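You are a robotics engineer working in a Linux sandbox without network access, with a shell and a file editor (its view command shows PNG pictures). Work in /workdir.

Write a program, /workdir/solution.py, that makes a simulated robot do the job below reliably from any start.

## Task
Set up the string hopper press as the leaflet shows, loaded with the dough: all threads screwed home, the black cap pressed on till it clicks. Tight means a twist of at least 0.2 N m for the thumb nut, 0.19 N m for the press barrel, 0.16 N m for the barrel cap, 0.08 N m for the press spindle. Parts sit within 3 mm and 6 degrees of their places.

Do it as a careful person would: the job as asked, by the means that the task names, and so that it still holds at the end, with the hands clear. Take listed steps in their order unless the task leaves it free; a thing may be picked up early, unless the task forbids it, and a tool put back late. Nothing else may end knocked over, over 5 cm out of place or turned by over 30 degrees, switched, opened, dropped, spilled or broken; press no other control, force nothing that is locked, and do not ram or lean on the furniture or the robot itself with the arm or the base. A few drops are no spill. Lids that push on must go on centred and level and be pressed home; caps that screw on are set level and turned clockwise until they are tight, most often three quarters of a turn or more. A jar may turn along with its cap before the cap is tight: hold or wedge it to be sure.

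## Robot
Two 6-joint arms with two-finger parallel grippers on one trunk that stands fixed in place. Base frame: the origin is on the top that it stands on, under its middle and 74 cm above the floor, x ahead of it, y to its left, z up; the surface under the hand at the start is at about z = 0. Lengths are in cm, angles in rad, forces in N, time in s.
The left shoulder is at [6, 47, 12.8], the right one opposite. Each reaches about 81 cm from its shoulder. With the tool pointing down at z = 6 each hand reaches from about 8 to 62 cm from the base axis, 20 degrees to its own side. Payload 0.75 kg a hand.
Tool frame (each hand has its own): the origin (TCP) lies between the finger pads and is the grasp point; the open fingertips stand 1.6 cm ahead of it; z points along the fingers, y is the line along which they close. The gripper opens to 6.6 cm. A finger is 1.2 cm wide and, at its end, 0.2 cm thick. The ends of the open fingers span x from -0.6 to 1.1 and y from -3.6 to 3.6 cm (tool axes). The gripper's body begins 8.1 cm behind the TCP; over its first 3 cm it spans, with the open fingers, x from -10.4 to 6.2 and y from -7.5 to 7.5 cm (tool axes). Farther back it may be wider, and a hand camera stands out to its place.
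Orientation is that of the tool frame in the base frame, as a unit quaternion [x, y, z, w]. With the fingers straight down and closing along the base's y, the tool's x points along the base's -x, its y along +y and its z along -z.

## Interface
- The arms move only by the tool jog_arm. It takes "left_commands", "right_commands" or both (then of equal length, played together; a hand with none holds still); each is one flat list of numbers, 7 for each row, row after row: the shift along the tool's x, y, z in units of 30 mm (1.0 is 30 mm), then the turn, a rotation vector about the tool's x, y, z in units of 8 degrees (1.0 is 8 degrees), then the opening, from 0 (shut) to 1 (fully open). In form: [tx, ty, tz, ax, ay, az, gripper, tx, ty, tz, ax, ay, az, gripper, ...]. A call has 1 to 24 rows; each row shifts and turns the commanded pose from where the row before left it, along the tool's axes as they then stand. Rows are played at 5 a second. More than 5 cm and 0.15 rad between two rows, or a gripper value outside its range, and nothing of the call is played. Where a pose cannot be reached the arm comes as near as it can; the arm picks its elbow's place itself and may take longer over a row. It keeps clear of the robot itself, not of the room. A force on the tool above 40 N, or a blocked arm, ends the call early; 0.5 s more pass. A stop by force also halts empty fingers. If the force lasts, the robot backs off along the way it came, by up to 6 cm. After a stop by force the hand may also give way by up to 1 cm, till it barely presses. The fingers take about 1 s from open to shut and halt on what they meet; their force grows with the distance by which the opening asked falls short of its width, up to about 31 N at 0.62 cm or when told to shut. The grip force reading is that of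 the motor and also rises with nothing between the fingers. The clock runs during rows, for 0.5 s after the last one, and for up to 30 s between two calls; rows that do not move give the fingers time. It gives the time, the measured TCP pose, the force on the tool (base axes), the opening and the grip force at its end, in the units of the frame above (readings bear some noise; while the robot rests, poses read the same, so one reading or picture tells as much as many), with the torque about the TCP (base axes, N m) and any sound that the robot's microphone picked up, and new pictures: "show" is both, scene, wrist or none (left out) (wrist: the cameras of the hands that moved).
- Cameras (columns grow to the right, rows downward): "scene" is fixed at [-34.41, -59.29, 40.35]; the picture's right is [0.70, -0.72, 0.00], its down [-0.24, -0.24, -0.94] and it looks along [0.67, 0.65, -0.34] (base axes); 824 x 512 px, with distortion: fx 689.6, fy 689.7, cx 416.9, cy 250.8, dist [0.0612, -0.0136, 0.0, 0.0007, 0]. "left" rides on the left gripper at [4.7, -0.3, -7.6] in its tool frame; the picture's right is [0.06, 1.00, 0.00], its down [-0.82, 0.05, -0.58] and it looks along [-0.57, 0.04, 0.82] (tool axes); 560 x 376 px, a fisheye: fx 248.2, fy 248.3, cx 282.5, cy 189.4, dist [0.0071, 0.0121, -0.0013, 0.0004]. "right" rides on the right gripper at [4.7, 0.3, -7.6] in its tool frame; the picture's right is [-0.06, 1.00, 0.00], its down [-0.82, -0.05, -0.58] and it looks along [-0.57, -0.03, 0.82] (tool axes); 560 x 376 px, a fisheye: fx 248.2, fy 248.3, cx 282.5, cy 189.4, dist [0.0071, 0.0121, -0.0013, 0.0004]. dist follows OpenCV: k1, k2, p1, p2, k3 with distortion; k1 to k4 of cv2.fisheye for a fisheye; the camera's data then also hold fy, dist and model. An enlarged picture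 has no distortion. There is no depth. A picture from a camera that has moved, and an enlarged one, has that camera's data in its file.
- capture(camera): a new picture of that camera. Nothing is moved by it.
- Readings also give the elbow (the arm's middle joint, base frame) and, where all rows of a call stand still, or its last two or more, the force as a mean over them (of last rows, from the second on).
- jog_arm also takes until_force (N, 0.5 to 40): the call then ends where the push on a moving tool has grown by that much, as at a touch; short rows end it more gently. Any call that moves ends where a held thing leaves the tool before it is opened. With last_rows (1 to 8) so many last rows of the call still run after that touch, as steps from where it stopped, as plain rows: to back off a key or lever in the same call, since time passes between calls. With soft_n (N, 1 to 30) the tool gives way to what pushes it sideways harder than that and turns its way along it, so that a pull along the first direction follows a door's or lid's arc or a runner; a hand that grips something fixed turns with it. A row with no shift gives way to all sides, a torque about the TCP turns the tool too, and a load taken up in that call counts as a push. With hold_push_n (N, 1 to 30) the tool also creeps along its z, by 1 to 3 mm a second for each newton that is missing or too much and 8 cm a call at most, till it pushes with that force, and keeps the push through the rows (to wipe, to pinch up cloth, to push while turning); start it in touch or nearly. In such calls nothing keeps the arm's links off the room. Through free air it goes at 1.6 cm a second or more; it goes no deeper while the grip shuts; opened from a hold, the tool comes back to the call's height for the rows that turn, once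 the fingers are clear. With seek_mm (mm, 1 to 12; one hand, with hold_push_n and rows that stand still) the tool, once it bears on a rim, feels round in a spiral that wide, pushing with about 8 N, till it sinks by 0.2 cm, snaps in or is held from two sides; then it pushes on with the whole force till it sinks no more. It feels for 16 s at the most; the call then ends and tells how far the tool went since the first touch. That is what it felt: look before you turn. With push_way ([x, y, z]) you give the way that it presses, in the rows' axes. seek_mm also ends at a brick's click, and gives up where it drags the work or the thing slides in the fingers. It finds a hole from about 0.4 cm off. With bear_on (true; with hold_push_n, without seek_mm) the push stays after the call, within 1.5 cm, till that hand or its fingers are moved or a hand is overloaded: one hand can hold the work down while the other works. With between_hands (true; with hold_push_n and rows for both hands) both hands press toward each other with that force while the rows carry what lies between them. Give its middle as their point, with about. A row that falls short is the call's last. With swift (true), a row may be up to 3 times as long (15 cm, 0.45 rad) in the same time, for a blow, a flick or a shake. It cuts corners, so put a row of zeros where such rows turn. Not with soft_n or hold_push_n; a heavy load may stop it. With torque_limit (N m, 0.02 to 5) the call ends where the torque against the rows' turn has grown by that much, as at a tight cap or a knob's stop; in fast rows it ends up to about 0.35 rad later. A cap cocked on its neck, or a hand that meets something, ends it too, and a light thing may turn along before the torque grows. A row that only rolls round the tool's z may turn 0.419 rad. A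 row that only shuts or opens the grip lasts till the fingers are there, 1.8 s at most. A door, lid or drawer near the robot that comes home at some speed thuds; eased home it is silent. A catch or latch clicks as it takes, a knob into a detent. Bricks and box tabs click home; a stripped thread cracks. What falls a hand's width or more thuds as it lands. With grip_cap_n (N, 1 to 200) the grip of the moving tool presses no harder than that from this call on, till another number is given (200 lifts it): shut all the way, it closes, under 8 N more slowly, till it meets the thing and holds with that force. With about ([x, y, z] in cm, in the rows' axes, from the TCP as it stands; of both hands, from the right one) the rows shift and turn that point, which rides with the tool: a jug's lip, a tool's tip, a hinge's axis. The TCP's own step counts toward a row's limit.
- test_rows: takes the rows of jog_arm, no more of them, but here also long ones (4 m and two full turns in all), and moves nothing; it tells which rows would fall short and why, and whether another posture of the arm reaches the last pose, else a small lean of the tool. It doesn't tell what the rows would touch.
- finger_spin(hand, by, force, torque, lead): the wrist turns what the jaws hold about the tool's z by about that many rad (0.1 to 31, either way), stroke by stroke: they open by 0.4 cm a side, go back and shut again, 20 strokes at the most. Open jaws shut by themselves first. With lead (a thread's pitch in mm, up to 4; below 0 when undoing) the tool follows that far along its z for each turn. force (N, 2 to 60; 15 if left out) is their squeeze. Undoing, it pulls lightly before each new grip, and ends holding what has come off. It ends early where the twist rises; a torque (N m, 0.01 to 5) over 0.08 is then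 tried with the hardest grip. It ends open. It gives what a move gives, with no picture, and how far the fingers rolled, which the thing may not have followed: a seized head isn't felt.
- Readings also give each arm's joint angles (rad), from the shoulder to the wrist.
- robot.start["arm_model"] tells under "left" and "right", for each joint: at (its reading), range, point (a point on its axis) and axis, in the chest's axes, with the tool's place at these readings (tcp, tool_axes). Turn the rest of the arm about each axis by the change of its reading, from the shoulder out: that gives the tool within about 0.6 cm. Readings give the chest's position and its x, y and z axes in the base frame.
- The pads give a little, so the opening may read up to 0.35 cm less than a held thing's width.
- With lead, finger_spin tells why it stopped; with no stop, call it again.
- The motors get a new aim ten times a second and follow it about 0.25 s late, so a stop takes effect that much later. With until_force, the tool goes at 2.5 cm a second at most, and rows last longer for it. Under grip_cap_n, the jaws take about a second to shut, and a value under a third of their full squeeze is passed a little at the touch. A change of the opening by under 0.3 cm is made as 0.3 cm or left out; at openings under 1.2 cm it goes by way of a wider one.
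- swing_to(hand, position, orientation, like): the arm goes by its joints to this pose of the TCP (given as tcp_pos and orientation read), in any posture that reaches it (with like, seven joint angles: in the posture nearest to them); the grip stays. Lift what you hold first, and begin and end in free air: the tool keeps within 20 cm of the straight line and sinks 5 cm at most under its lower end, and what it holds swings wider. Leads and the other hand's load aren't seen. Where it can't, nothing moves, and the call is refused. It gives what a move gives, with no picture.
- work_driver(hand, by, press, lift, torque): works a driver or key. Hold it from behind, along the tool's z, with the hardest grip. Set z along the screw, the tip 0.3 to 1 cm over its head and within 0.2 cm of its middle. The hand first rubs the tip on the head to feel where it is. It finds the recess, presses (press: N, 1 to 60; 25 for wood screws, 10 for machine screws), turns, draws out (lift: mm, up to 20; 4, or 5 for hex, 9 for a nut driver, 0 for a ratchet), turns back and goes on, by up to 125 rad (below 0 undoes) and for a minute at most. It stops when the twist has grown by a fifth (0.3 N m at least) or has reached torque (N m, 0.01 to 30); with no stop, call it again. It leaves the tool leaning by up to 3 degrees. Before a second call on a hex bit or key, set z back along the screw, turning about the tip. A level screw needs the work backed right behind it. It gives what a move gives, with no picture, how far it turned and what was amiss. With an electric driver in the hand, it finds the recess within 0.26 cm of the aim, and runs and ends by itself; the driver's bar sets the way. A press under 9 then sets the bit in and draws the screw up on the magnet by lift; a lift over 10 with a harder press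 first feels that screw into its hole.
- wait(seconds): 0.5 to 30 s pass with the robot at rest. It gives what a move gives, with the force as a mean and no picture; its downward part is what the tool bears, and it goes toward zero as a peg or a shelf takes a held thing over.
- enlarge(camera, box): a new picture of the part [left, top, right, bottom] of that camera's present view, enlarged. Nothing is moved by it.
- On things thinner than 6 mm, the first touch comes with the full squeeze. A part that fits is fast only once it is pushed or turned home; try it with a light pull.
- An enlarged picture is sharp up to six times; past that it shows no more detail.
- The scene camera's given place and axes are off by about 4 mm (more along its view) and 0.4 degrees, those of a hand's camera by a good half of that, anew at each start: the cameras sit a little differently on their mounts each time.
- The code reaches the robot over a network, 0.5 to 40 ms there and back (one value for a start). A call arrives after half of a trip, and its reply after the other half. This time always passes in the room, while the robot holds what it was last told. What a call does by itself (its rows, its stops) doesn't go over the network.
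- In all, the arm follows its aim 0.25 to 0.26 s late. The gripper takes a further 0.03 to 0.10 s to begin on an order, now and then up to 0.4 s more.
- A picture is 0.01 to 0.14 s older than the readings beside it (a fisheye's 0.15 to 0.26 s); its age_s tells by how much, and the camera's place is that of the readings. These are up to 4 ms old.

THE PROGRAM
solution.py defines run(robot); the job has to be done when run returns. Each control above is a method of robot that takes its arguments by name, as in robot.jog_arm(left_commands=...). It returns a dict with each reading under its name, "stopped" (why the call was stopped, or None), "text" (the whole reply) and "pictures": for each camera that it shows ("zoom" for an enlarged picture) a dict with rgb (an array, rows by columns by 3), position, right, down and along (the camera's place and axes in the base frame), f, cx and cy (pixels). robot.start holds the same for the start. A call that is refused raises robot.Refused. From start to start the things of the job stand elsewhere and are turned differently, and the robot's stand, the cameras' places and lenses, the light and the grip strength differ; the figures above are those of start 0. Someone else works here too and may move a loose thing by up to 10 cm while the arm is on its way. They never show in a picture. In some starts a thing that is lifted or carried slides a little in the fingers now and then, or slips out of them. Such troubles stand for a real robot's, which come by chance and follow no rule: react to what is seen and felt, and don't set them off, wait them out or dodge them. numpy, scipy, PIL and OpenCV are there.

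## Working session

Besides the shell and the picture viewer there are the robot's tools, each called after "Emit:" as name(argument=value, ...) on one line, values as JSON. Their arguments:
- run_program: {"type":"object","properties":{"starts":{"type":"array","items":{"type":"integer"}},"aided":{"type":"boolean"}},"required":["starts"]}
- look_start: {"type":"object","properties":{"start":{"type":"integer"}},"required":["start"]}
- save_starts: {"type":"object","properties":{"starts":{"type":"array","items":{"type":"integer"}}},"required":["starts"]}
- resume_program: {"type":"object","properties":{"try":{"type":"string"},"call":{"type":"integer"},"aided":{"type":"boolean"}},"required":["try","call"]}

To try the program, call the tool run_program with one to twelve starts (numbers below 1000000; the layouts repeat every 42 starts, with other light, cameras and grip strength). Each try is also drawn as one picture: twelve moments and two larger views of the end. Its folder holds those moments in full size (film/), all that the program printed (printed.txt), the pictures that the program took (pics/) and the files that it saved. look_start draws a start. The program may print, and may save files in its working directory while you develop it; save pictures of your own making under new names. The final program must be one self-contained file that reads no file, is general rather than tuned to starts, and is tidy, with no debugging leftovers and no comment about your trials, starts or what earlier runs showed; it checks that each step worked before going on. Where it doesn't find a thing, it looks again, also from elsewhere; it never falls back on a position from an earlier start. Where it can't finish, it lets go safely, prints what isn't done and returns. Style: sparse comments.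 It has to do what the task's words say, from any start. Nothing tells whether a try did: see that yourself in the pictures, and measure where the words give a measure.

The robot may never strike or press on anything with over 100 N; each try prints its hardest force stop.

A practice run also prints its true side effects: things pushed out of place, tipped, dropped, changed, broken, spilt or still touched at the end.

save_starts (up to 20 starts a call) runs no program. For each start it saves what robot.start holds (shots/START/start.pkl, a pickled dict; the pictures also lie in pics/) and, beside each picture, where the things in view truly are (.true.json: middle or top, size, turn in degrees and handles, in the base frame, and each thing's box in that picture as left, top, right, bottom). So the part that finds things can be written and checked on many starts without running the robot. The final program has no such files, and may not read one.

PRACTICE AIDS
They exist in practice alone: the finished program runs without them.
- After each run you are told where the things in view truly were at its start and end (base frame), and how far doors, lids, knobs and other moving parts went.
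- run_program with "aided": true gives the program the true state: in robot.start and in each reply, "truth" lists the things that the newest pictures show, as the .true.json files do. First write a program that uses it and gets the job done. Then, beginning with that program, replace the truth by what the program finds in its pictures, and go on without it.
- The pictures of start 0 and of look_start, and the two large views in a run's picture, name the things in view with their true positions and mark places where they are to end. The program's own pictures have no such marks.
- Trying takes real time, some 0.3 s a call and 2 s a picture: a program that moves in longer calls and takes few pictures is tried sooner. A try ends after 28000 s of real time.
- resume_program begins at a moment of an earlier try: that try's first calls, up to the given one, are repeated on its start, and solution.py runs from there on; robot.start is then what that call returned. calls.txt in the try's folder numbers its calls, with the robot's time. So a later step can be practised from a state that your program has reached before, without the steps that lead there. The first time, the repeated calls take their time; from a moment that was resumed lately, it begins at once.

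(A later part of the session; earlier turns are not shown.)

```bash
cd /workdir && cat src/f_room.py src/h_hands.py
```

```text
# ---------------------------------------------------------------- keeping clear

def finger_balls():
    balls, back = [], 0.12
    while back < 9:
        r = min(0.12 + 0.19 * back, 1.25)
        low, high = max(min(-0.6, -0.36 * back), -2.9) + 0.8 * r, min(1.0 + 0.32 * back, 3.4) - 0.8 * r
        for x in np.linspace(low, high, 2 + int((high - low) / max(0.35, 1.3 * r))):
            balls.append((x, r + min(0.1 * back, 0.7), 1.6 - back, r))
        back += max(0.3, 1.1 * r)
    return np.array(balls)


FINGER = finger_balls()
HAND_BALLS = np.array([(x, y, -10.0, 2.0) for x in (-1.2, 1.2) for y in (-6, -3, 0, 3, 6)]
                      + [(5.2, 0, -8.0, 1.4), (-5.0, 0, -13.5, 2.2), (0, 0, -13.5, 3.0), (0, 0, -17, 3.2), (0, 0, -20.5, 3.6)]
                      + [(x, y, z, 2.0) for x, z in ((-9.6, -11.8), (-7.6, -13)) for y in (-1, 1)])


def hand_balls(gap):
    fingers = FINGER + (0, gap / 2, 0, 0)
    return np.r_[fingers, fingers * (1, -1, 1, 1), HAND_BALLS]


def surface_balls(shape, spacing=0.8):
    """Points spread over a shape, as balls of no size."""
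    points = np.concatenate([shape.edges(shape.middle + 40 * unit(way), spacing)[0]
                             for way in ((1, 0.1, 0.5), (-1, 0.1, -0.5), (0.1, 1, -0.5), (0.1, -1, 0.5))])
    points = points[np.unique(np.round(points / spacing * 1.5), axis=0, return_index=True)[1]]
    return np.c_[points, np.zeros(len(points))]


BOARDS = [Block((20.5, 20, 0), (50.5, 48, 0.9)), Block((20.5, -35, 0), (50.5, -8, 0.9))]
RESTS = [Shape(*[Block((42.7, y - 0.4, 0.9), (49.3, y + 0.4, 1.9)) for y in (32.6, 42.6)]),
         Shape(Block((43.3, -32.35, 0.9), (47.4, -28.25, 3.3)))]
WALLS = Shape(Block((-60, 67.9, 0), (90, 90, 99)), Block((72, -90, 0), (90, 90, 99)),
              (Block((0, -22.3, 0), (12, 22.3, 29)), shift(53.8, 6.4) @ spin(35 * DEG, Y)))
POLE = Shape(Lathe([(0, 0), (5.6, 0), (5.6, 5), (4.2, 5), (4.2, 11), (0, 11)]),
             (Lathe([(0, 0), (2.6, 0), (2.6, 70), (0, 70)]), shift(z=9) @ spin(-15 * DEG, Y)))
ARM_FOOT = Shape(Lathe([(0, 0), (7.3, 0), (7.3, 8.3), (6.2, 9), (6.2, 15), (0, 17)]), Block((-20, -5, 0), (0, 5, 6)),
                 *[(Block((-10.3, -4.3, 0), (10.3, 4.3, 1.05)), spin(k * np.pi / 4)) for k in range(4)])


class Thing:
    """A part: loose at `pose`, in a hand at `in_hand`, or on the base at `seat`."""

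    def __init__(self, name, kind):
        self.name, self.kind, self.shape, self.grip = name, kind, SHAPES[kind], GRIPS[kind]
        self.pose = self.in_hand = self.seat = self.leads = None
        self.handled = self.fallen = self.shifted = self.tight = self.done = False
        self.searches = self.misses = self.slides = self.rejections = self.leeway = self.turns = 0
        self.last = np.array([30.0, 0, 0])

    def proof(self, sure=False):
        """The score that a fit must reach; less once a search has borne the place out."""
        faint = self.kind in ("nut", "spindle")
        return (0.33 if faint else 0.5) if sure else max((0.28 if faint else 0.38) - 0.06 * self.searches, 0.2)

    def lose(self, place=None):
        self.last = place if place is not None else self.last if self.pose is None else self.middle()
        self.pose = self.seat = None

    def solid(self):
        return self.shape.placed(self.pose)

    def middle(self):
        return carry(self.pose, self.shape.middle)


class Room:
    """All that the arms must keep clear of."""

    def __init__(self, arms):
        self.arms, self.things, self.anchor, self.base = arms, {}, shift(-5, -10), None
        self.boards = [self.anchor] * 2
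        self.unseen = [Block((0, -60, 0), (58, 60, 10))]
        self.trunk = POLE + Shape(*[piece for arm in arms
                                    for piece in ARM_FOOT.placed(frame(p=arm.shoulder * (1, 1, 0))).pieces])

    def set_base(self, pose):
        self.base = pose
        for thing in self.things.values():
            if thing.seat is not None:
                thing.pose = pose @ thing.seat

    def handled(self, kind):
        """Whether a loose part of this kind has been in a hand, and so may lie in any way."""
        return any(thing.handled and thing.kind == kind and thing.seat is None for thing in self.things.values())

    def assembly(self, skip=()):
        """The parts that sit on the base, and their shape together with the base's own fittings."""
        seated = [thing for thing in self.things.values() if thing.seat is not None and thing not in skip]
        return seated, Shape(*BASE.pieces, *[piece for thing in seated for piece in thing.shape.placed(thing.seat).pieces])

    def loose(self, skip=()):
        pieces = [piece for thing in self.things.values() if thing not in skip and thing.pose is not None
                  for piece in thing.solid().pieces]
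        if self.base is not None and "base" not in skip:
            pieces += (BASE + PLATE_SOLID).placed(self.base).pieces
        return pieces

    def fixed(self):
        return self.trunk.pieces + WALLS.placed(self.anchor).pieces

    def rests(self):
        return [piece for rest, M in zip(RESTS, self.boards) for piece in rest.placed(M).pieces]

    def solids(self, skip=()):
        return Shape(*self.fixed(), *zip(BOARDS, self.boards), *self.rests(), *self.loose(skip), *self.unseen)

    def link_balls(self, arm, q):
        _, elbow, wrist = arm.bare(arm.true_joints(q))
        balls = [(arm.shoulder + s * (elbow - arm.shoulder), 5.0) for s in (0.5, 0.67, 0.84, 1)]
        balls += [(elbow + s * (wrist - elbow), 3.8) for s in (0.17, 0.34, 0.5, 0.67, 0.84)]
        return np.stack([np.c_[centre, np.full(len(q), r)] for centre, r in balls], 1)

    def clearance(self, arm, q, balls, solids, most=2.5, links=True):
        """How far the hand (and the arm) stays from everything, for each set of joints."""
        q = np.atleast_2d(q)
        M = arm.tool(q)
        placed = np.einsum("nij,bj->nbi", M[:, :3, :3], balls[:, :3]) + M[:, None, :3, 3]
        placed = np.concatenate([placed, np.broadcast_to(balls[:, 3:], placed.shape[:2] + (1,))], 2)
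        if links:
            placed = np.concatenate([placed, self.link_balls(arm, q)], 1)
        flat = placed.reshape(-1, 4)
        room = np.minimum(solids.distance(flat[:, :3], flat[:, 3] + most), flat[:, 2]) - flat[:, 3]
        room = room.reshape(len(q), -1).min(1)
        if links:
            upper = unit(arm.bare(q)[1] - arm.shoulder)[:, None]
            own = placed[:, np.flatnonzero(balls[:, 3] > 1.2)]
            room = np.minimum(room, (norm(cross(own[..., :3] - arm.shoulder, upper), axis=2) - own[..., 3] - 4.0
                                     + 99 * (((own[..., :3] - arm.shoulder) * upper).sum(2) < 0)).min(1))
        for other in self.arms:
            if other is not arm and links:
                M = other.tool()
                theirs = np.r_[self.link_balls(other, other.q[None])[0],
                               [(*carry(M, (x, 0, z)), r) for x, z, r in ((0, -3, 6), (-2, -11, 10), (0, -19, 4))]]
                big = placed[:, placed[0, :, 3] > 1.2][:, :, None]
                room = np.minimum(room, (norm(big[..., :3] - theirs[:, :3], axis=3) - big[..., 3] - theirs[:, 3]).min((1, 2)))
        return room

    def allowed(self, arm, path, stray=0.0):
        """The robot keeps wide of its own body, so near it the robot is asked."""
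        path = np.atleast_2d(path)
        points = np.concatenate([carry(M, np.r_[HAND_BALLS[:, :3], [Z]]) for M in arm.tool(path)])
        near = np.flatnonzero(self.trunk.distance(points, 7.5).reshape(len(path), -1).min(1) < 7.5)
        return not len(near) or arm.permits(path[near[::-1 - len(near) // 14][::-1]], stray)

    def body(self, arm, gap=None):
        balls = hand_balls(arm.gap if gap is None else gap)
        if arm.load:
            own = surface_balls(arm.load.shape)
            balls = np.r_[balls, np.c_[carry(arm.load.in_hand, own[:, :3]), own[:, 3]]]
        return balls

    def route(self, arm, goal, margin):
        """Joint waypoints to a goal that keep a margin from everything."""
        balls, solids = self.body(arm), self.solids()
        ends = np.array([arm.q, goal])
        tight = np.minimum(self.clearance(arm, ends, balls, solids), margin) - 0.15

        def span(a, b):
            return norm((a - b) * LEVERS, axis=-1)

        def free(a, b):
            q = np.linspace(a, b, 2 + int(span(a, b) / 1.5))
            need = np.minimum(margin, np.minimum(*[t + 0.055 * margin ** 2 * span(q, end) for t, end in zip(tight, ends)]))
            return (all((self.clearance(arm, q[k::3], balls, solids) >= need[k::3]).all() for k in range(min(3, len(q))))
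                    and self.allowed(arm, q[1:]))

        def raised(q):
            M = arm.tool(q)
            lifts = [moved(M, height * way) for height in (3, 6, 10, 15, 21) for way in (Z, -M[:3, 2])]
            solved, reached = arm.solve(lifts)
            bent = [q - np.array([0, a, b, 0, c, 0]) for a, b, c in
                    ((0.12, 0, 0), (0.3, 0, 0), (0.5, 0, 0), (0.3, -0.3, 0), (0.5, -0.4, 0), (0, 0.3, -0.3), (0, 0.6, -0.6))]
            return [q] + [w for w in [*solved[reached], *bent] if (w > LOWEST).all() and (w < HIGHEST).all()]

        if free(arm.q, goal):
            return [goal]
        outs, ins, known = raised(arm.q), raised(goal), {}
        middle = np.array([0, 0.05, 1.35, 0, 1.74, 0]) + (arm.q + goal) / 2 * (1, 0, 0, 0, 0, 1)
        ways = [[a, b] for a in outs for b in ins] + [[a, middle, b] for a in outs for b in ins]
        for way in sorted(ways, key=lambda w: sum(map(span, [arm.q] + w, w + [goal]))):
            legs = list(zip([arm.q] + way, way + [goal]))
            for a, b in [legs[0], legs[-1]] + legs[1:-1]:
                key = a.tobytes() + b.tobytes()
                if key not in known:
                    known[key] = free(a, b)
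                if not known[key]:
                    break
            else:
                return way + [goal]
        return None

    def travel(self, arm, goal, speed=3.0):
        arm.sync()
        for margin in (2.2, 1.5, 0.7)[not arm.load:] if goal is not None else ():
            path = self.route(arm, goal, margin)
            if path:
                return arm.follow(path, speed)
        raise Trouble("no free way for the arm")

    def withdraw(self, arm):
        """Backs straight out of a tight place: up with a load, else along the fingers."""
        straight, out = Z if arm.load else -arm.tool()[:3, 2], heading(arm.q[0])
        for way in (straight, unit(straight + 0.5 * out), unit(Z + out)):
            poses = np.array([moved(arm.tool(), way * distance) for distance in range(11)])
            q, reached = arm.solve(poses)
            space = np.where(reached, np.minimum(self.clearance(arm, q, self.body(arm), self.solids()), 1.5), -9)
            if space.argmax() == 0 or self.allowed(arm, q[1:space.argmax() + 1]):
                break
        if space.argmax() > 0:
            arm.line(poses[space.argmax()], 0.7)

    def make_way(self, worker):
        """Parks the other arms, high over their own sides."""
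        for arm in self.arms:
            q = arm.solve(frame(downward(np.pi), (40, arm.side * 40, 27)))[0]
            if arm is not worker and abs(arm.q - q).max() > 0.1:
                self.travel(arm, q)


def strain(q):
    """A cost that grows toward the limits of the joints and for a stretched or folded arm."""
    room = np.minimum(q - LOWEST, HIGHEST - q)
    return (np.maximum(1 - room / (0.2, 0.2, 0.55, 0.5, 0.25, 0.25), 0) ** 2).sum(-1) * 3 + 0.3 * q[..., 3] ** 2


def downward(roll, lean=0.0, toward=0.0):
    """Tool axes: the camera on the side `roll`, the fingers leaning out toward `toward`."""
    return turn(cross(heading(toward), Z) * lean) @ np.array([heading(roll), cross(-Z, heading(roll)), -Z]).T


def vantage(room, arm, target, at=(1.0, 0, 9.0), leans=(0, 20, 40), liking=None, margin=2.0):
    """Joints that bring a point to the place `at` of the tool frame."""
    out = np.arctan2(*(target - arm.shoulder)[1::-1])
    axes = np.array([downward(roll, lean * DEG, toward) for roll in np.arange(16) * np.pi / 8 for lean in leans
                     for toward in (out + np.arange(8) * np.pi / 4 if lean else [0])])
    M = np.array([frame(R, target - R @ at) for R in axes])
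    q, reached = arm.solve(M)
    cost = strain(q) + 2 * np.arccos(np.clip(-axes[:, 2, 2], -1, 1)) + norm((q - arm.q) * LEVERS, axis=1) / 60
    cost = cost + (liking(M) if liking else 0)
    order = [k for k in np.argsort(cost) if reached[k]]
    balls, solids = room.body(arm), room.solids()
    for first in range(0, len(order), 16):
        some = q[order[first:first + 16]]
        for joints in some[room.clearance(arm, some, balls, solids, margin + 0.1) >= margin]:
            if room.allowed(arm, joints, 1.0):
                return joints
    return None


# ---------------------------------------------------------------- taking, setting down and screwing

# where the pads meet a part's axis (from above, from the side), its width there, and how far the tips go past
Grip = namedtuple("Grip", "kind height leaning_height width past force play endwise", defaults=(31, 1.3, False))
GRIPS = {grip.kind: grip for grip in [
    *[Grip(name, 0.75, 0.7, 4.0, 0.4, 20) for name in NESTS], Grip("steel disc", 0.83, 0.78, 4.0, 0.33, 20),
    Grip("saucer", 1.63, 1.85, 0.12, 0.4), Grip("bridge", 0.24, 0.24, 5.58, 0.6), Grip("nut", 1.2, 1.2, 2.75, 0.85),
    Grip("dough", 3.2, 2.8, 2.9, 1.0, 2.5, 1.8), Grip("barrel", 7.5, 4.6, 4.8, 0.9), Grip("piston", 2.4, 2.2, 1.38, 0.45),
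    Grip("cap", 2.6, 2.6, 2.57, 0.6), Grip("spindle", 5.07, 5.07, 2.76, 0.7), Grip("wheel", 1.2, 1.2, 2.61, 0.4),
    Grip("black cap", 0.8, 0.8, 2.0, 0.45)]}
OTHER_HOLDS = {"spindle": [(3.2, 1.35), (2.0, 1.35)], "barrel": [(2.8, 4.8), (6.2, 4.8)], "piston": [(0.75, 4.0)],
               "cap": [(1.2, 5.7), (0.5, 5.7)], "dough": [(1.6, 2.9)], **{name: [(0.3, 4.0)] for name in [*NESTS, "steel disc"]}}
Thread = namedtuple("Thread", "pitch length tight")
THREADS = {"nut": Thread(0.125, 0.77, 0.2), "barrel": Thread(0.2, 0.62, 0.19), "cap": Thread(0.2, 0.6, 0.16),
           "spindle": Thread(0.4, 2.05, 0.08)}
TIPS, PAD_MIDDLE, STROKE = 1.55, 0.36, 2.85
FLIP = np.diag([-1.0, 1, -1, 1])


def makeshifts(kind):
    """The usual grip, and others by which a part may be got out of a tight place."""
    usual, length = GRIPS[kind], SHAPES[kind].high[2]
    grips = [usual] + [usual._replace(height=height, leaning_height=height, width=width, past=min(usual.past, 0.3 * width))
                       for height, width in OTHER_HOLDS.get(kind, [])]
    if kind in ("nut", "black cap", "dough", "piston", "cap"):
        grips.append(usual._replace(height=length / 2, width=length - 0.3 * (kind == "dough"), endwise=True))
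    return grips + [grip._replace(play=grip.play - 0.75) for grip in grips]


def grasps(grip, leans):
    """Tool frames in a part's own frame, and what speaks against each."""
    kind, frames, drawbacks = grip.kind, [], []
< truncated 49 characters >rip.endwise and lean)]:
        place = shift(z=grip.leaning_height if abs(lean) > 20 else grip.height) @ spin(grip.endwise * np.pi / 2, X)
        if kind == "saucer":
            place = shift(0, 4.45) @ place @ spin(-15 * DEG, X)
        pad = shift(-0.07 if kind in THREADS and not lean else -PAD_MIDDLE, 0, grip.past - TIPS)
        for back in (0, min(0.5, grip.past - 0.1)):
            for half in (0, np.pi) if kind == "saucer" or grip.endwise else (0,):
                for roll in (0, np.pi) if kind == "bridge" else np.arange(24) * np.pi / 12:
                    frames.append(spin(roll) @ place @ spin(lean * DEG, Y) @ FLIP @ spin(half) @ pad @ shift(z=-back))
                    drawbacks.append(abs(lean) / 15 + 2.5 * (back > 0))
    return np.reshape(frames, (-1, 4, 4)), np.array(drawbacks)


def likenesses(kind):
    """The turns that leave a part looking the same."""
    folds = FOLDS[kind] if kind in FOLDS and kind != "spindle" else 24
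    return np.array([spin(2 * np.pi * k / folds) for k in range(folds)])


def approach_gap(grip, leaving=False):
    return min(grip.width + (0.55 if leaving and grip == GRIPS["piston"] else grip.play), WIDEST)


def in_line(thing):
    """Whether a roll of the wrist turns the load about its own axis."""
    middle = carry(thing.in_hand, (0, 0, thing.grip.height))
    return angle_between(thing.in_hand[:3, 2], -Z) < 3 * DEG and norm(middle[:2] - (0.07, 0)) < 0.3


class Hands:
    def __init__(self, room, eyes):
        self.room, self.eyes = room, eyes

    def costs(self, arm, poses, lift):
        """Joints and strain for tool poses that also have to be reached from `lift` cm above."""
        q, reached = arm.solve(poses)
        above = poses.copy()
        above[..., 2, 3] += lift
        high, also = arm.solve(above)
        good = reached & also & (abs(high - q).max(-1) < 0.8) & (poses[..., 2, 2] < -0.4) & (abs(poses[..., 2, 1]) < 0.75)
        return q, np.where(good, np.maximum(strain(q), strain(high)), np.inf)

    def room_for(self, arm, pose, grip, solids, links=True, leaving=False):
        """How clear the open hand stays on its way in to a pose."""
        q, reached = arm.solve([pose @ shift(z=-back) for back in (3.5, 1.2, 0)])
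        if not reached.all():
            return -1
        space = self.room.clearance(arm, q, hand_balls(approach_gap(grip, leaving)), solids, 1.0, links).min()
        if links and space > -0.6 and not (self.room.allowed(arm, q[:1], 0.7) and self.room.allowed(arm, q[1:], 0.7)):
            return -1
        return space

    def room_to_take(self, arm, thing, grip, pose, grasp, solids):
        own = self.room_for(arm, pose @ grasp, grip, thing.shape.placed(pose), False) + 0.3
        return own if own < 0 else min(own, self.room_for(arm, pose @ grasp, grip, solids) + thing.leeway)

    def plan(self, thing, grip, pose, goal, leans, lift):
        """The best arm and grasp for taking a thing that lies at a pose to its goal."""
        frames, drawbacks = grasps(grip, leans)
        goals, options = goal @ likenesses(thing.kind), []
        for arm in self.room.arms:
            taking = self.costs(arm, pose @ frames, 3.0)[1] + drawbacks
            for k in np.flatnonzero(np.isfinite(taking)):
                setting = self.costs(arm, goals @ frames[k], lift)[1]
                if np.isfinite(setting).any():
                    options.append((taking[k] + setting.min(), arm, frames[k], setting))
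        there, best = self.room.solids([thing]), None
        for cost, arm, grasp, setting in sorted(options, key=lambda option: option[0]):
            if best and cost > best[0]:
                break
            space = self.room_to_take(arm, thing, grip, pose, grasp, there)
            for k in np.argsort(setting)[:12] if space > 0.05 else []:
                if np.isfinite(setting[k]) and self.room_for(arm, goals[k] @ grasp, grip, there, True, True) > -0.1:
                    cost += setting[k] - setting.min() + 4 * max(0.6 - space, 0)
                    if not best or cost < best[0]:
                        best = cost, arm, grasp, goals[k]
                    break
        return best

    def ease(self, arm, thing, grip, pose, lean, lift):
        """The least cost of holding a thing at a pose with one lean of the hand."""
        frames, drawbacks = grasps(grip, [lean])
        costs, solids = self.costs(arm, pose @ frames, lift)[1] + drawbacks / 2, self.room.solids([thing])
        for k in np.argsort(costs):
            if np.isfinite(costs[k]) and self.room_to_take(arm, thing, grip, pose, frames[k], solids) > 0.05:
                return costs[k]
        return np.inf

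    def holds(self, arm, grip):
        return abs(arm.gap - grip.width) < (0.6 if grip.kind == "dough" else 0.45) and arm.gap > 0.04 and not arm.slipped

    def close(self, arm, thing):
        grip, held = thing.grip, inverse(arm.tool()) @ thing.pose
        arm.slipped = False
        arm.grip(0, grip.force, 2)
        if not self.holds(arm, grip):
            thing.misses += 1
            arm.grip(approach_gap(grip, True), rows=2)
            raise Trouble(f"the fingers missed the {thing.name}")
        if thing.kind != "saucer":
            held[1, 3] -= carry(held, (0, 0, grip.height))[1]
        thing.lose()
        arm.load, thing.in_hand, thing.handled = thing, held, True
        thing.leeway, thing.misses, thing.leads = 0, 0, None

    def take(self, arm, thing, grip, grasp, lift=3.0):
        """Measures the thing from just above it, closes the fingers on it and lifts it."""
        self.room.make_way(arm)
        thing.grip = grip
        arm.grip(max(approach_gap(grip), 4.5), 200)
        for _ in range(3):
            before = thing.pose
            self.room.travel(arm, arm.solve(thing.pose @ grasp @ shift(z=-3.5))[0])
            arm.rest()
            self.eyes.loose_thing(arm, thing)
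            grasp = grasp if thing.kind == "bridge" else unspun(thing.pose, before) @ grasp
            if norm(difference(thing.pose @ grasp, before @ grasp)[:3]) < 1.2:
                break
        goal = thing.pose @ grasp
        arm.opening = approach_gap(grip) / WIDEST
        arm.line(goal @ shift(z=-1.6))
        arm.settle(goal @ shift(z=-1.6), (0, 0, 1), 0.2, 0.5, 0.03, 4, goal[:3, 2])
        arm.line(goal @ shift(z=-0.1), 0.5)
        arm.settle(goal, (0, 0, 1), 0.06 if thing.kind in THREADS else 0.12, 0.1, 0.02, 10, goal[:3, 2])
        note("settled", arm, goal)
        arm.rest()
        note("rested", arm, goal)
        self.close(arm, thing)
        note("grip", arm, goal)
        arm.line(moved(arm.tool(), lift * Z), 1.0)
        arm.rest()
        self.eyes.held_thing(arm)

    def placing(self, arm, goal, lift, wound=False):
        """Of all the turns of the load that look the same at the goal, the one the arm manages best."""
        thing, solids = arm.load, self.room.solids()
        poses = goal @ likenesses(thing.kind) @ inverse(thing.in_hand)
        q, cost = self.costs(arm, poses, lift)
        cost = cost + (abs(q[:, 5] + 2.5) if wound else norm((q - arm.q) * LEVERS, axis=1) / 100)
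        space = np.array([self.room_for(arm, pose, thing.grip, solids, True, True) if np.isfinite(c) else -1
                          for pose, c in zip(poses, cost)])
        if space.max() < -0.25:
            raise Trouble(f"the {thing.name} cannot be set down as it is held")
        return likenesses(thing.kind)[np.argmin(np.where(space < -0.25, np.inf, cost - 4 * np.minimum(space, 0.6)))]

    def lower(self, arm, goal, heights, across=0.05):
        """Brings the load down over its goal, lining it up at each of the heights."""
        back, foot = inverse(arm.load.in_hand), arm.load.in_hand[:3, 3]
        for height in heights:
            arm.line(moved(goal, height * Z) @ back, 0.6)
            arm.settle(moved(goal, height * Z) @ back, foot, across, 0.15, 0.012)

    def height_over(self, arm, goal):
        return (arm.tool() @ arm.load.in_hand)[2, 3] - goal[2, 3]

    def dip(self, arm, mouth, depth):
        """Lowers the load into a mouth by the shoulder alone, so that it does not drift; tells whether it went in."""
        down = np.eye(6)[1] / norm(mouth[:2, 3] - arm.shoulder[:2])
        hover = arm.tool(arm.solve(mouth @ inverse(arm.load.in_hand))[0] - 0.25 * down)
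        arm.settle(hover, arm.load.in_hand[:3, 3], 0.05, 0.12, 0.012, 14)
        note("hover", arm, hover)
        arm.follow([arm.q + down * (self.height_over(arm, mouth) + depth)], 0.25)
        note("dip", arm, moved(mouth, -depth * Z) @ inverse(arm.load.in_hand), depth)
        return self.height_over(arm, mouth) < -depth / 2

    def sink(self, arm, goal, entry):
        """Feels the load into a mouth `entry` cm above its goal and presses it lightly in, stirring it where it sticks."""
        thing, ahead = arm.load, 0.14 * unit(cross(arm.tool()[:3, 1], Z))
        back, rock, deep = inverse(thing.in_hand), 0.5 * (thing.kind == "wheel"), entry > 0.6
        for offset in [0 * Z] + deep * [ahead, -ahead, cross(Z, ahead), cross(ahead, Z)]:
            if self.dip(arm, moved(goal, offset + entry * Z), 0.5 if deep else entry + 0.1):
                goal = moved(goal, offset)
                break
        for press, stir in ((0.05, 0), (0.3, 0), (0.3, 0.2), (0.4, 0.4))[not deep:]:
            if self.height_over(arm, goal) < (0.35 if deep and thing.kind != "nut" else 0.2) or arm.clicked:
                break
            depth = max(self.height_over(arm, goal) - 0.3, 0) if stir else 0
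            path = [moved(goal, stir * heading(a) * (a < 7) + (depth - press) * Z) @ spin(rock * stir * np.sin(2 * a) * (a < 7)) @ back
                    for a in np.arange(10 if stir else 1) * 0.8]
            arm.follow(arm.solve(path)[0], 0.25)
            note("sink", arm, goal @ back, press)
        arm.rest()
        off = difference(arm.tool() @ thing.in_hand, goal)
        if (off[2] > (0.3 if thing.kind == "nut" else 0.5) or norm(off[:2]) > 0.4) and not arm.clicked:
            raise Trouble(f"the {thing.name} does not go in")

    def press(self, arm):
        """Pushes the load straight down, harder each time, until it clicks."""
        start = arm.tool()
        for depth in np.arange(0.3, 1.9, 0.3):
            if not arm.clicked:
                arm.follow(arm.solve([moved(start, -depth * Z)])[0], 0.15)
                note("press", arm, start, depth)
        arm.rest()
        if not arm.clicked:
            raise Trouble(f"the {arm.load.name} does not click")

    def release(self, arm):
        thing = arm.load
        thing.pose, arm.load = arm.tool() @ thing.in_hand, None
        arm.grip(approach_gap(thing.grip, True), rows=2)

    def back_off(self, arm):
        arm.line(arm.tool() @ shift(z=-3.5), 0.8)
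        arm.rest()

    def set_down(self, arm, goal, turn_it=True):
        thing = arm.load
        goal = goal @ self.placing(arm, goal, 3.0) if turn_it else goal
        self.room.travel(arm, arm.solve(moved(goal, 2.5 * Z) @ inverse(thing.in_hand))[0])
        arm.rest()
        if turn_it:
            self.eyes.held_thing(arm)
        self.lower(arm, goal, [0.8], 0.3)
        arm.line(moved(goal, -0.2 * Z) @ inverse(thing.in_hand), 0.25)
        note("down", arm, goal @ inverse(thing.in_hand))
        arm.rest()
        self.release(arm)
        self.back_off(arm)

    def centre_on(self, arm, thing, axis):
        """Rolls the open hand back, sees the part from two sides on the way, and grips it on the roll axis."""
        grip, views = thing.grip, []
        pose = frame(axis, carry(thing.pose, (0, 0, grip.height))) @ shift(z=-grip.height)
        for roll in (np.pi - STROKE, -STROKE):
            arm.roll(roll - arm.q[5])
            views.append(self.eyes.close_up(arm, thing.shape, pose))
        others = self.eyes.cover([thing])
        fit = match(views, thing.shape, spins(thing.kind, pose), 0.2, (0.004, 0.004, 0.1), others)
        note("regrip", arm, fit, pose, views[-1], thing.shape, others)
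        if fit.score < 0.2:
            raise Trouble(f"the {thing.name} is not seen between the fingers")
        thing.pose, tool = fit.pose, arm.tool()
        goal = frame(swing(tool[:3, 2], -axis[:, 2]) @ tool[:3, :3], carry(fit.pose, (0, 0, grip.height)))
        goal = goal @ shift(-0.07, 0, grip.past - TIPS)
        if norm(difference(goal, tool)[:3]) > 0.8:
            arm.line(goal, 0.5)
        arm.settle(goal, (0, 0, 1), 0.06, 0.15, 0.015)
        note("centred", arm, goal)
        arm.rest()
        self.close(arm, thing)

    def stroke(self, arm, sink):
        """Turns the load clockwise as far as the wrist goes, bearing down on it; tells whether it got stiff."""
        thing, top = arm.load, arm.tool()[2, 3]
        for part in (0.5, 1.0):
            down = np.clip(arm.tool()[2, 3] - top + part * sink, sink / 2, sink / 2 + 0.15)
            arm.follow(arm.solve([moved(arm.tool(), -down * Z)])[0], 0.3)
            start = arm.q[5]
            stiff = arm.roll(part * (STROKE - start), 0.3, torque_limit=0.1)
            thing.turns += (arm.q[5] - start) / (2 * np.pi)
            note("stroke", arm, stiff)
            if stiff:
                break
        # a hand that has risen has slid up on the part
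        thing.in_hand = thing.in_hand @ shift(z=min(top - arm.tool()[2, 3], 0))
        return stiff

    def tighten(self, arm, tight):
        """Turns on in small steps till the twist is well past `tight` or the fingers slip; returns the twist reached."""
        arm.rest(3)
        twists = [0, 0, 0]
        while len(twists) < 29 and arm.q[5] < 3.0 and np.mean(twists[-2:]) < 1.6 * tight + 0.12:
            if arm.gap < arm.load.grip.width - 0.22 or arm.roll(0.025):
                break
            twists.append(arm.twist)
            note("tighten", arm, len(twists))
        arm.roll(-max(twists[-1], 0) / 10)
        return np.mean(sorted(twists)[-3:])

    def screw(self, arm, thing, goal):
        """Screws a part that sits on its thread down until it is tight."""
        thread, twists = THREADS[thing.kind], []
        for _ in range(int(thread.length / thread.pitch * 1.3) + 10):
            if not arm.load:
                self.centre_on(arm, thing, goal[:3, :3])
            try:
                stiff = self.stroke(arm, thread.pitch) and arm.q[5] < 2.35
                if stiff and (self.height_over(arm, goal) < 0.25 or thing.turns * thread.pitch > 0.7 * thread.length):
                    twists.append(self.tighten(arm, thread.tight))
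                    thing.tight = max(twists) > thread.tight + (0.1 if len(twists) < 4 else 0.04)
                note("height", arm, self.height_over(arm, goal), thing.turns)
                arm.rest()
            finally:
                self.release(arm)
                thing.seat = inverse(self.room.base) @ thing.pose
            arm.sync()
            if thing.tight:
                return self.back_off(arm)
        raise Trouble(f"the {thing.name} does not get tight")
```

```bash
cd /workdir && cat src/j_job.py
```

```text
# ---------------------------------------------------------------- the job

LEANS = (0, 15, -15, 30, -30, 45, -45, 55, -55)
ALL_LEANS = LEANS + (70, -70, 90, -90, 110, -110, 135, -135)
# a part's home (on the base, or on the spindle), what it goes onto, and the height and radius of that mouth
Step = namedtuple("Step", "name home mate entry radius")
STEPS = [
    *[Step(name, home, None, 0.3, 2.4) for name, home in NESTS.items()],
    Step("saucer", AXIS @ shift(z=PLATE), None, 0.3, 4.0),
    Step("bridge", AXIS @ shift(z=POST_TOP), None, 2.0, 7.5),
    Step("first nut", POSTS[0] @ shift(z=7.48), None, 1.52, 0.8),
    Step("second nut", POSTS[1] @ shift(z=7.48), None, 1.52, 0.8),
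    Step("steel disc", AXIS @ shift(z=7.91), "bridge", 0.5, 2.3),
    Step("dough", AXIS @ shift(z=8.19), "steel disc", 0.8, 2.0),
    Step("barrel", AXIS @ shift(z=7.48), "bridge", 0.93, 2.5),
    Step("piston", AXIS @ shift(z=12.99), "barrel", 3.03, 2.3),
    Step("cap", AXIS @ shift(z=14.9), "barrel", 1.12, 2.4),
    Step("spindle", AXIS @ shift(z=15.93), "cap", 2.3, 1.0),
    Step("wheel", shift(z=5.77), "spindle", 1.56, 1.2),
    Step("black cap", shift(z=7.35), "spindle", 0.95, 1.0),
]
OVERHEAD = {"barrel": 5.5, "wheel": 2.5}
# parts that a knock can shift, until the part that covers them is on
LOOSE_FITS = {**dict.fromkeys([*NESTS, "saucer"]), "steel disc": "dough", "dough": "barrel"}
CLICK_TRAVEL = 0.22


class Job:
    def __init__(self, robot):
        self.arms = []
        self.arms += [Arm(robot, hand, self.arms) for hand in ("left", "right")]
        self.room = Room(self.arms)
        self.eyes = Eyes(self.room)
        self.finder, self.hands = Finder(self.room, self.eyes), Hands(self.room, self.eyes)
        self.room.things = {step.name: Thing(step.name, "nut" if "nut" in step.name else step.name) for step in STEPS}

    def left(self):
        return [step for step in STEPS if not self.room.things[step.name].done]

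    def study_base(self, arm):
        """Looks at the base from several sides to learn the arm's faults."""
        room, eyes, views = self.room, self.eyes, []
        room.make_way(arm)
        for k in range(12):
            want = downward(2.4 * k, (0, 25, 40)[k % 3] * DEG, 1.7 * k)
            distance = (18, 12, 14, 22)[k % 4]
            q = vantage(room, arm, carry(room.base, (0, 0, 3)), (4.7 - 0.15 * distance, 0, distance), (0, 15, 30, 45),
                        lambda M: 6 * norm(M[:, :3, :3] - want, axis=(1, 2)), 2.5)
            if q is None or len(views) == 6:
                continue
            room.travel(arm, q)
            arm.rest()
            view, rough = arm.picture(), max(2.5 / (1 + len(views)) ** 1.5, 0.6)
            fit = match([view], BASE, [room.base], rough, 0.04 * rough)
            fit = refine([view], BASE, fit.pose, belief(fit.pose, 3, 0.15), 2)
            note("study", arm, fit, room.base)
            if fit.score > 0.45:
                views.append(view)
                eyes.sightings.add(view, fit)
                room.set_base(eyes.sightings.solve())
        if len(views) < 4:
            raise Trouble("the base is not seen well enough")
        return views

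    def get_bearings(self):
        """Learns the faults of the arms, and where the base, the furniture and the parts are."""
        room = self.room
        for arm in self.arms:
            room.make_way(None)
            if not any(arm.sight_fingers() for _ in self.finder.rolled(arm, arm.q, arm.q[5] + np.array([0, 1, -1, 2]))):
                raise Trouble(f"the {arm.hand} fingers are not seen")
        views = [arm.picture() for arm in self.arms]
        self.eyes.sightings = Sightings(self.arms)
        views += self.finder.find_base((33, 2), np.arange(40) * np.pi / 20)
        for arm in self.arms:
            views += self.study_base(arm)
        room.anchor = find_boards([view.arm.masked(view, view.q, view.gap) for view in views])
        room.boards = [room.anchor] * 2
        self.finder.survey()
        room.unseen = []

    def free_spots(self, thing, R, spacing):
        """Poses with the axes R on the boards and the table, and how much room each has round it."""
        room, rim = self.room, (OUTLINES[thing.kind] - thing.shape.middle) @ R.T
        points = np.mgrid[8:52:spacing, -42:48:spacing, 0:1].reshape(3, -1).T
        reach = norm(rim[:, :2], axis=1).max()
        edges = Shape(*zip(BOARDS, room.boards)).distance(points + 0.45 * Z, 12.0)
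        inset = np.array([reach + 0.8, reach + 0.8, -1])
        inside = Shape(*[(Block(b.low + inset, b.high - inset), M) for b, M in zip(BOARDS, room.boards)]).distance(points) < 0
        points[inside, 2] = 0.9
        others = Shape(*room.fixed(), *room.rests(), *room.loose([thing]))
        space = others.distance(points + 0.5 * Z, 15.0) - reach
        good = (inside | (edges > reach + 0.8)) & (space > 1.5)
        origins = points[good] - rim[:, 2].min() * Z - R @ thing.shape.middle
        return np.reshape([frame(R, origin) for origin in origins], (-1, 4, 4)), np.minimum(space[good], 5.0)

    def plan_relay(self, thing, grip, goal, leans, lift):
        """A way to stand or lay a thing down where an arm can take it on to its goal, if it has one."""
        hands, usual, resting = self.hands, GRIPS[thing.kind], LOOKS[thing.kind].resting
        takings = {(arm, lean): hands.ease(arm, thing, grip, thing.pose, lean, 3.0) for arm in self.arms for lean in ALL_LEANS}
        if np.isinf(min(takings.values())):
            return None
        found = [self.free_spots(thing, np.eye(3), 2.0)] if 0 in resting else []
        found += [self.free_spots(thing, about_z(a) @ about_y(slant * DEG), 4.0)
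                  for slant in resting if 45 < slant < 100 for a in np.arange(12) * np.pi / 6]
        spots, space = (np.concatenate(column) for column in zip(*found))
        floor = floor_height(self.room, spots[:, :3] @ np.r_[thing.shape.middle, 1])[0]

        def at_spots(arm, grip, lean, cost):
            if np.isinf(cost):
                return np.full(len(spots), 40.0)
            poses, balls = spots[:, None] @ grasps(grip, [lean])[0][::3], hand_balls(approach_gap(grip))
            lowest = poses[..., 2, 3] + (poses[..., 2, :3] @ balls[:, :3].T - balls[:, 3]).min(-1)
            return cost + np.where(lowest > floor[:, None] + 0.1, hands.costs(arm, poses, 3.0)[1], 40.0).min(1, initial=40.0)

        cost = 2 * np.min([at_spots(arm, grip, lean, taking) for (arm, lean), taking in takings.items()], 0)
        cost += np.min([at_spots(arm, usual, lean, hands.ease(arm, thing, usual, goal, lean, lift))
                        for arm in self.arms for lean in leans] or [0], 0)
        cost += 2 * (spots[:, 2, 2] < 0.9) - space + norm(spots[:, :3, 3] - thing.middle(), axis=1) / 20
        first = None
        for _ in range(25):
            spot = spots[cost.argmin()]
            cost += 2 * (norm(spots[:, :3, 3] - spot[:3, 3], axis=1) < 7) * (spots[:, :3, 2] @ spot[:3, 2] > 0.8)
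            plan = hands.plan(thing, grip, thing.pose, spot, ALL_LEANS, 3.0)
            if plan and (not leans or hands.plan(thing, usual, spot, goal, leans, lift)):
                return plan
            first = first or plan
        return first

    def relay(self, thing, goal=None, leans=(), lift=0.0):
        """Moves a thing to a better place; tells whether any grip can take it."""
        for grip in makeshifts(thing.kind):
            plan = self.plan_relay(thing, grip, goal, leans, lift)
            if plan:
                _, arm, grasp, spot = plan
                note("relay", arm, spot[:3, 3], spot[:3, 2], thing.name, grip[1:])
                self.hands.take(arm, thing, grip, grasp)
                self.hands.set_down(arm, spot)
                return True
        return False

    def make_room(self, thing):
        """Moves the nearest neighbour of a thing that is hemmed in; with none to move, the fingers may brush past."""
        gap = lambda other: other.solid().distance(carry(thing.pose, OUTLINES[thing.kind]), 9.0).min()
        others = [other for other in self.room.things.values() if other is not thing and other.pose is not None and other.seat is None]
        for other in sorted(others, key=gap):
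            if gap(other) < 4 and not other.shifted:
                other.shifted = True
                self.finder.locate(other)
                if self.relay(other):
                    return
        thing.leeway = min(thing.leeway + 0.2, 0.6)

    def put_aside(self, arm):
        """Lays a badly held load down on a free spot."""
        thing, solids = arm.load, self.room.solids()
        held = (arm.tool() @ thing.in_hand)[:3, :3]
        for drop in (0, 0.5, 1.2):
            for R in (swing(held[:, 2], Z) @ held, held, (FLIP @ thing.in_hand)[:3, :3]):
                found = [self.free_spots(thing, about_z(a) @ R, 4.0) for a in np.arange(8) * np.pi / 4]
                spots, space = (np.concatenate(column) for column in zip(*found))
                spots[:, 2, 3] += drop
                poses = spots @ inverse(thing.in_hand)
                cost = self.hands.costs(arm, poses, 3.0)[1] - space + norm(poses[:, :3, 3] - arm.tool()[:3, 3], axis=1) / 15
                for k in np.argsort(cost)[:40]:
                    if np.isfinite(cost[k]) and self.hands.room_for(arm, poses[k], thing.grip, solids) > 0.05:
                        return self.hands.set_down(arm, spots[k], False)
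        raise Trouble(f"there is no place to put the {thing.name} down")

    def home(self, step):
        return self.room.things["spindle"].seat @ step.home if step.mate == "spindle" else step.home

    def fetch(self, thing, step):
        """Gets a part into the hand that can put it in its place."""
        lift = OVERHEAD.get(step.name, step.entry) + 2.0
        leans = LEANS[:1] if thing.kind == "nut" else LEANS[:5] if step.mate == "spindle" else LEANS
        for _ in range(6):
            self.finder.locate(thing)
            goal, poses = self.room.base @ self.home(step), [thing.pose]
            if thing.kind == "dough":
                poses.append(turned(thing.pose, np.pi * thing.pose[:3, 0], thing.shape.middle))
                poses.sort(key=tilt)
            for some in ([0], leans):
                for thing.pose in poses:
                    plan = self.hands.plan(thing, GRIPS[thing.kind], thing.pose, goal, some, lift)
                    if plan:
                        self.hands.take(plan[1], thing, GRIPS[thing.kind], plan[2])
                        return plan[1]
            thing.pose = poses[0]
            if not self.relay(thing, goal, leans, lift):
                self.make_room(thing)
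        raise Trouble(f"the {thing.name} could not be brought to the press")

    def line_up(self, arm, step):
        """Holds the load just over the mouth of its seat; returns its home on the base and in the room."""
        room, eyes, hands, thing = self.room, self.eyes, self.hands, arm.load
        room.make_way(arm)
        top, seat = OVERHEAD.get(step.name, step.entry), self.home(step)
        seat = seat @ hands.placing(arm, room.base @ seat, top + 2.0, thing.kind in THREADS and in_line(thing))
        mouth = seat @ shift(z=step.entry)
        points = carry(room.base @ mouth, np.c_[circle(step.radius), np.zeros(24)])
        room.travel(arm, eyes.outlook(arm, room.base @ seat @ shift(z=top + 2.0) @ inverse(thing.in_hand), points))
        arm.rest()
        eyes.station(arm)
        goal = eyes.mate(arm, room.things.get(step.mate), mouth[:3, 3], max(step.radius + 1.5, 4.0)) @ seat
        eyes.held_thing(arm)
        room.travel(arm, arm.solve(moved(goal, (top + 1.5) * Z) @ inverse(thing.in_hand))[0], 1.5)
        hands.lower(arm, goal, [top + 0.25], 0.05 if top == step.entry else 0.1)
        return seat, goal

    def insert(self, arm, step):
        """Puts the load in its place; where it is held in line with its thread, screws it on at once."""
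        hands, thing, thread = self.hands, arm.load, THREADS.get(arm.load.kind)
        seat, goal = self.line_up(arm, step)
        self.eyes.check_hold(arm)
        if step.name in OVERHEAD:
            hands.lower(arm, goal, np.arange(OVERHEAD[step.name] - 1.5, step.entry + 1, -1.5), 0.1)
            hands.lower(arm, goal, [step.entry + 0.25])
        short = thread.length if thread else CLICK_TRAVEL * (thing.kind == "black cap")
        arm.clicked, thing.turns = False, 0.0
        try:
            hands.sink(arm, moved(goal, short * Z), step.entry - short)
            if thing.kind == "black cap":
                hands.press(arm)
        except Trouble:
            if not (thing.kind == "black cap" and arm.clicked):
                raise
        if thread:
            self.eyes.check_hold(arm)
        if thread and in_line(thing):
            return hands.screw(arm, thing, goal)
        hands.release(arm)
        thing.seat = seat @ shift(z=short * bool(thread))
        hands.back_off(arm)

    def shuffle(self, thing, step):
        """Shifts a part back to its place under the bridge, lifting it only just clear."""
        room, hands = self.room, self.hands
        self.finder.locate(thing)
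        plan = hands.plan(thing, GRIPS[thing.kind], thing.pose, room.base @ step.home, LEANS, 1.0)
        if not plan:
            thing.seat, thing.leeway = step.home, min(thing.leeway + 0.2, 0.6)
            return
        _, arm, grasp, goal = plan
        try:
            hands.take(arm, thing, GRIPS[thing.kind], grasp, 0.8)
            self.eyes.station(arm)
            goal = room.base @ step.home
            goal = goal @ unspun(goal, arm.tool() @ thing.in_hand)
            hands.lower(arm, goal, [step.entry + 0.25])
            hands.sink(arm, goal, step.entry)
        finally:
            if arm.load:
                hands.release(arm)
        thing.seat = step.home
        hands.back_off(arm)

    def turn_home(self, step):
        """Puts an open hand straight over a part that sits on its thread, and screws it down."""
        room, thing, options = self.room, self.room.things[step.name], []
        poses = righted(thing.pose) @ grasps(thing.grip, [0])[0][:24]
        for arm in self.arms:
            q, cost = self.hands.costs(arm, poses, 3.5)
            options += [(c + abs(joints[5] - np.pi + STROKE), arm, pose) for joints, c, pose in zip(q, cost, poses)]
        cost, arm, pose = min(options, key=lambda option: option[0])
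        if not np.isfinite(cost):
            raise Trouble(f"no arm can turn the {thing.name}")
        room.make_way(arm)
        arm.grip(approach_gap(thing.grip), 200)
        room.travel(arm, arm.solve(pose @ shift(z=-2.5))[0])
        arm.rest()
        self.eyes.station(arm)
        self.hands.screw(arm, thing, room.base @ step.home)

    def misfit(self, step, home, seat):
        """How far a part is from sitting right, as a share of what is allowed."""
        thing = self.room.things[step.name]
        off, yaw = carry(inverse(home) @ seat, thing.shape.middle) - thing.shape.middle, turn_vector(unspun(home, seat))[2]
        yaw = wrap(yaw, 2 * np.pi / FOLDS[thing.kind]) if thing.kind in FOLDS and thing.kind != "spindle" else 0
        faults = (norm(off[:2]) / (0.2 if step.entry < 0.5 else 0.3 if step.entry < 0.9 else 0.5), abs(off[2]) / (0.45 if step.entry > 0.9 else 0.3),
                  tilt(seat) / (4.5 * DEG), abs(yaw) / ((12 if thing.kind == "wheel" else 4) * DEG))
        note("verify", self.arms[0], np.array(faults), off)
        return max(faults)

    def verify(self, step):
        """Checks by eye that a part sits at its home, or on its thread above it; else it counts as loose again."""
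        room, thing, home = self.room, self.room.things[step.name], self.home(step)
        if thing.kind in THREADS and not thing.tight:
            home = home @ shift(z=np.clip(thing.seat[2, 3] - home[2, 3], 0, THREADS[thing.kind].length))
        thing.seat = home @ unspun(home, thing.seat)
        room.set_base(room.base)
        seen = lambda fit: fit.score > 0.27
        right = lambda fit: seen(fit) and self.misfit(step, home, fit.pose) < min(1 + 0.03 * thing.rejections ** 2, 1.35)
        fits = [self.eyes.seat_of(arm, thing) for arm in self.arms if norm(arm.tool()[:3, 3] - thing.middle()) < 10]
        if not any(map(right, fits)):
            arm, q = self.finder.over(thing.middle(), thing.shape.radius + 4)
            rolls = wrap(q[5] + np.array([0, 2.1, -2.1])) * 0.93 if arm else []
            fits += [self.eyes.seat_of(arm, thing) for _ in self.finder.rolled(arm, q, sorted(rolls))]
        fit = max(fits, key=lambda fit: fit.score + 0.05 * right(fit), default=Fit(home))
        if right(fit) or thing.tight and not seen(fit):
            thing.seat = home @ unspun(home, fit.pose)
            return room.set_base(room.base)
        thing.pose, thing.tight = room.base @ (fit.pose if seen(fit) else home), False
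        thing.turns, thing.rejections = thing.turns - 1, thing.rejections + 1
        thing.seat = inverse(room.base) @ thing.pose if thing.turns > 0 else None
        raise Trouble(f"the {thing.name} does not sit right")

    def doubt_loose_fits(self):
        things = self.room.things
        for name, cover in LOOSE_FITS.items():
            if things[name].done and (cover is None or things[cover].seat is None):
                things[name].done, things[name].rejections = False, 3

    def recover(self, worn):
        """Gets the hands out of tight places, sorts out what they hold, and finds the base if it has gone."""
        for arm in self.arms:
            if arm.load and not self.hands.holds(arm, arm.load.grip):
                arm.load.lose(carry(arm.tool() @ arm.load.in_hand, arm.load.shape.middle))
                arm.load.fallen, arm.load = True, None
            if not arm.load and arm.gap < 3.5 and arm.opening == 0:
                arm.grip(3.6, 200, 2)
            self.room.withdraw(arm)
            worn |= bool(arm.load) and arm.load.grip != GRIPS[arm.load.kind]
            if arm.load and not worn:
                try:
                    arm.rest()
                    self.eyes.held_thing(arm)
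                except Trouble:
                    worn = True
            if arm.load and worn:
                self.put_aside(arm)
        if self.eyes.base_lost:
            self.finder.find_base(self.room.base[:2, 3], planar(self.room.base)[0, 2] + np.arange(-5, 6) * 0.15)

    def after_fall(self, step):
        """Finds a part that fell near the base, gets it off unless it dropped into its place, and doubts the parts there."""
        room, thing = self.room, self.room.things[step.name]
        home = self.home(step) @ shift(z=THREADS[thing.kind].length if thing.kind in THREADS else 0)
        near = lambda pose, reach: norm((thing.last - pose[:3, 3])[:2]) < reach
        if thing.pose is None and near(room.base @ home, 6) and not thing.misses:
            thing.pose = room.base @ home
            self.finder.study(thing, True)
        if near(room.base, 20):
            self.doubt_loose_fits()
            if thing.pose is None or thing.misses:
                self.finder.locate(thing)
            seat = inverse(room.base) @ thing.pose
            if self.misfit(step, home, seat) < 2.5:
                thing.seat = seat if thing.kind == "piston" else None
            elif floor_height(room, thing.middle())[1][0] == 2 and not self.relay(thing):
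                thing.leeway = min(thing.leeway + 0.3, 0.6)
                raise Trouble(f"the {thing.name} lies out of reach on the base")
        thing.fallen = False

    def advance(self):
        """Does the first step that is not done."""
        things = self.room.things
        fallen = [step for step in STEPS if things[step.name].fallen]
        for arm in self.arms:
            if arm.load and (fallen or arm.load.name != self.left()[0].name):
                self.put_aside(arm)
        for step in fallen:
            self.after_fall(step)
        step = self.left()[0]
        thing = things[step.name]
        if thing.misses > 1 and thing.turns <= 0:
            thing.lose()
        if thing.seat is None and step.name == "saucer" and things["bridge"].done:
            self.shuffle(thing, step)
        elif thing.seat is None:
            holder = next((arm for arm in self.arms if arm.load), None)
            self.insert(holder or self.fetch(thing, step), step)
        if thing.kind in THREADS and not thing.tight:
            self.verify(step)
            self.turn_home(step)
        self.verify(step)
        thing.done = True

    def persist(self, action, tries):
        """Tries an action again after each trouble; a load that has failed twice is taken anew."""
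        failures = 0
        for attempt in range(tries):
            try:
                if attempt:
                    self.recover(failures > 1)
                    failures *= any(arm.load for arm in self.arms)
                return action()
            except Exception as trouble:
                note("TROUBLE", self.arms[0], str(trouble))
                failures += any(arm.load is not None for arm in self.arms)
                if attempt == tries - 1:
                    raise

    def finish(self):
        """Puts down whatever is still held and takes the hands away."""
        for action in (lambda: self.recover(True), lambda: self.room.make_way(None)):
            try:
                action()
            except Exception as trouble:
                print("While clearing away:", trouble)


def run(robot):
    job = Job(robot)
    try:
        job.persist(job.get_bearings, 3)
        job.persist(lambda: bring_base(job.room, job.eyes), 4)
        for _ in range(3 * len(STEPS)):
            if job.left():
                job.persist(job.advance, 14)
    except Exception as trouble:
        print(f"Stopped: {trouble}.")
    job.finish()
    print("Not in place: " + ", ".join(step.name for step in job.left()) if job.left() else "The press is set up.")
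```

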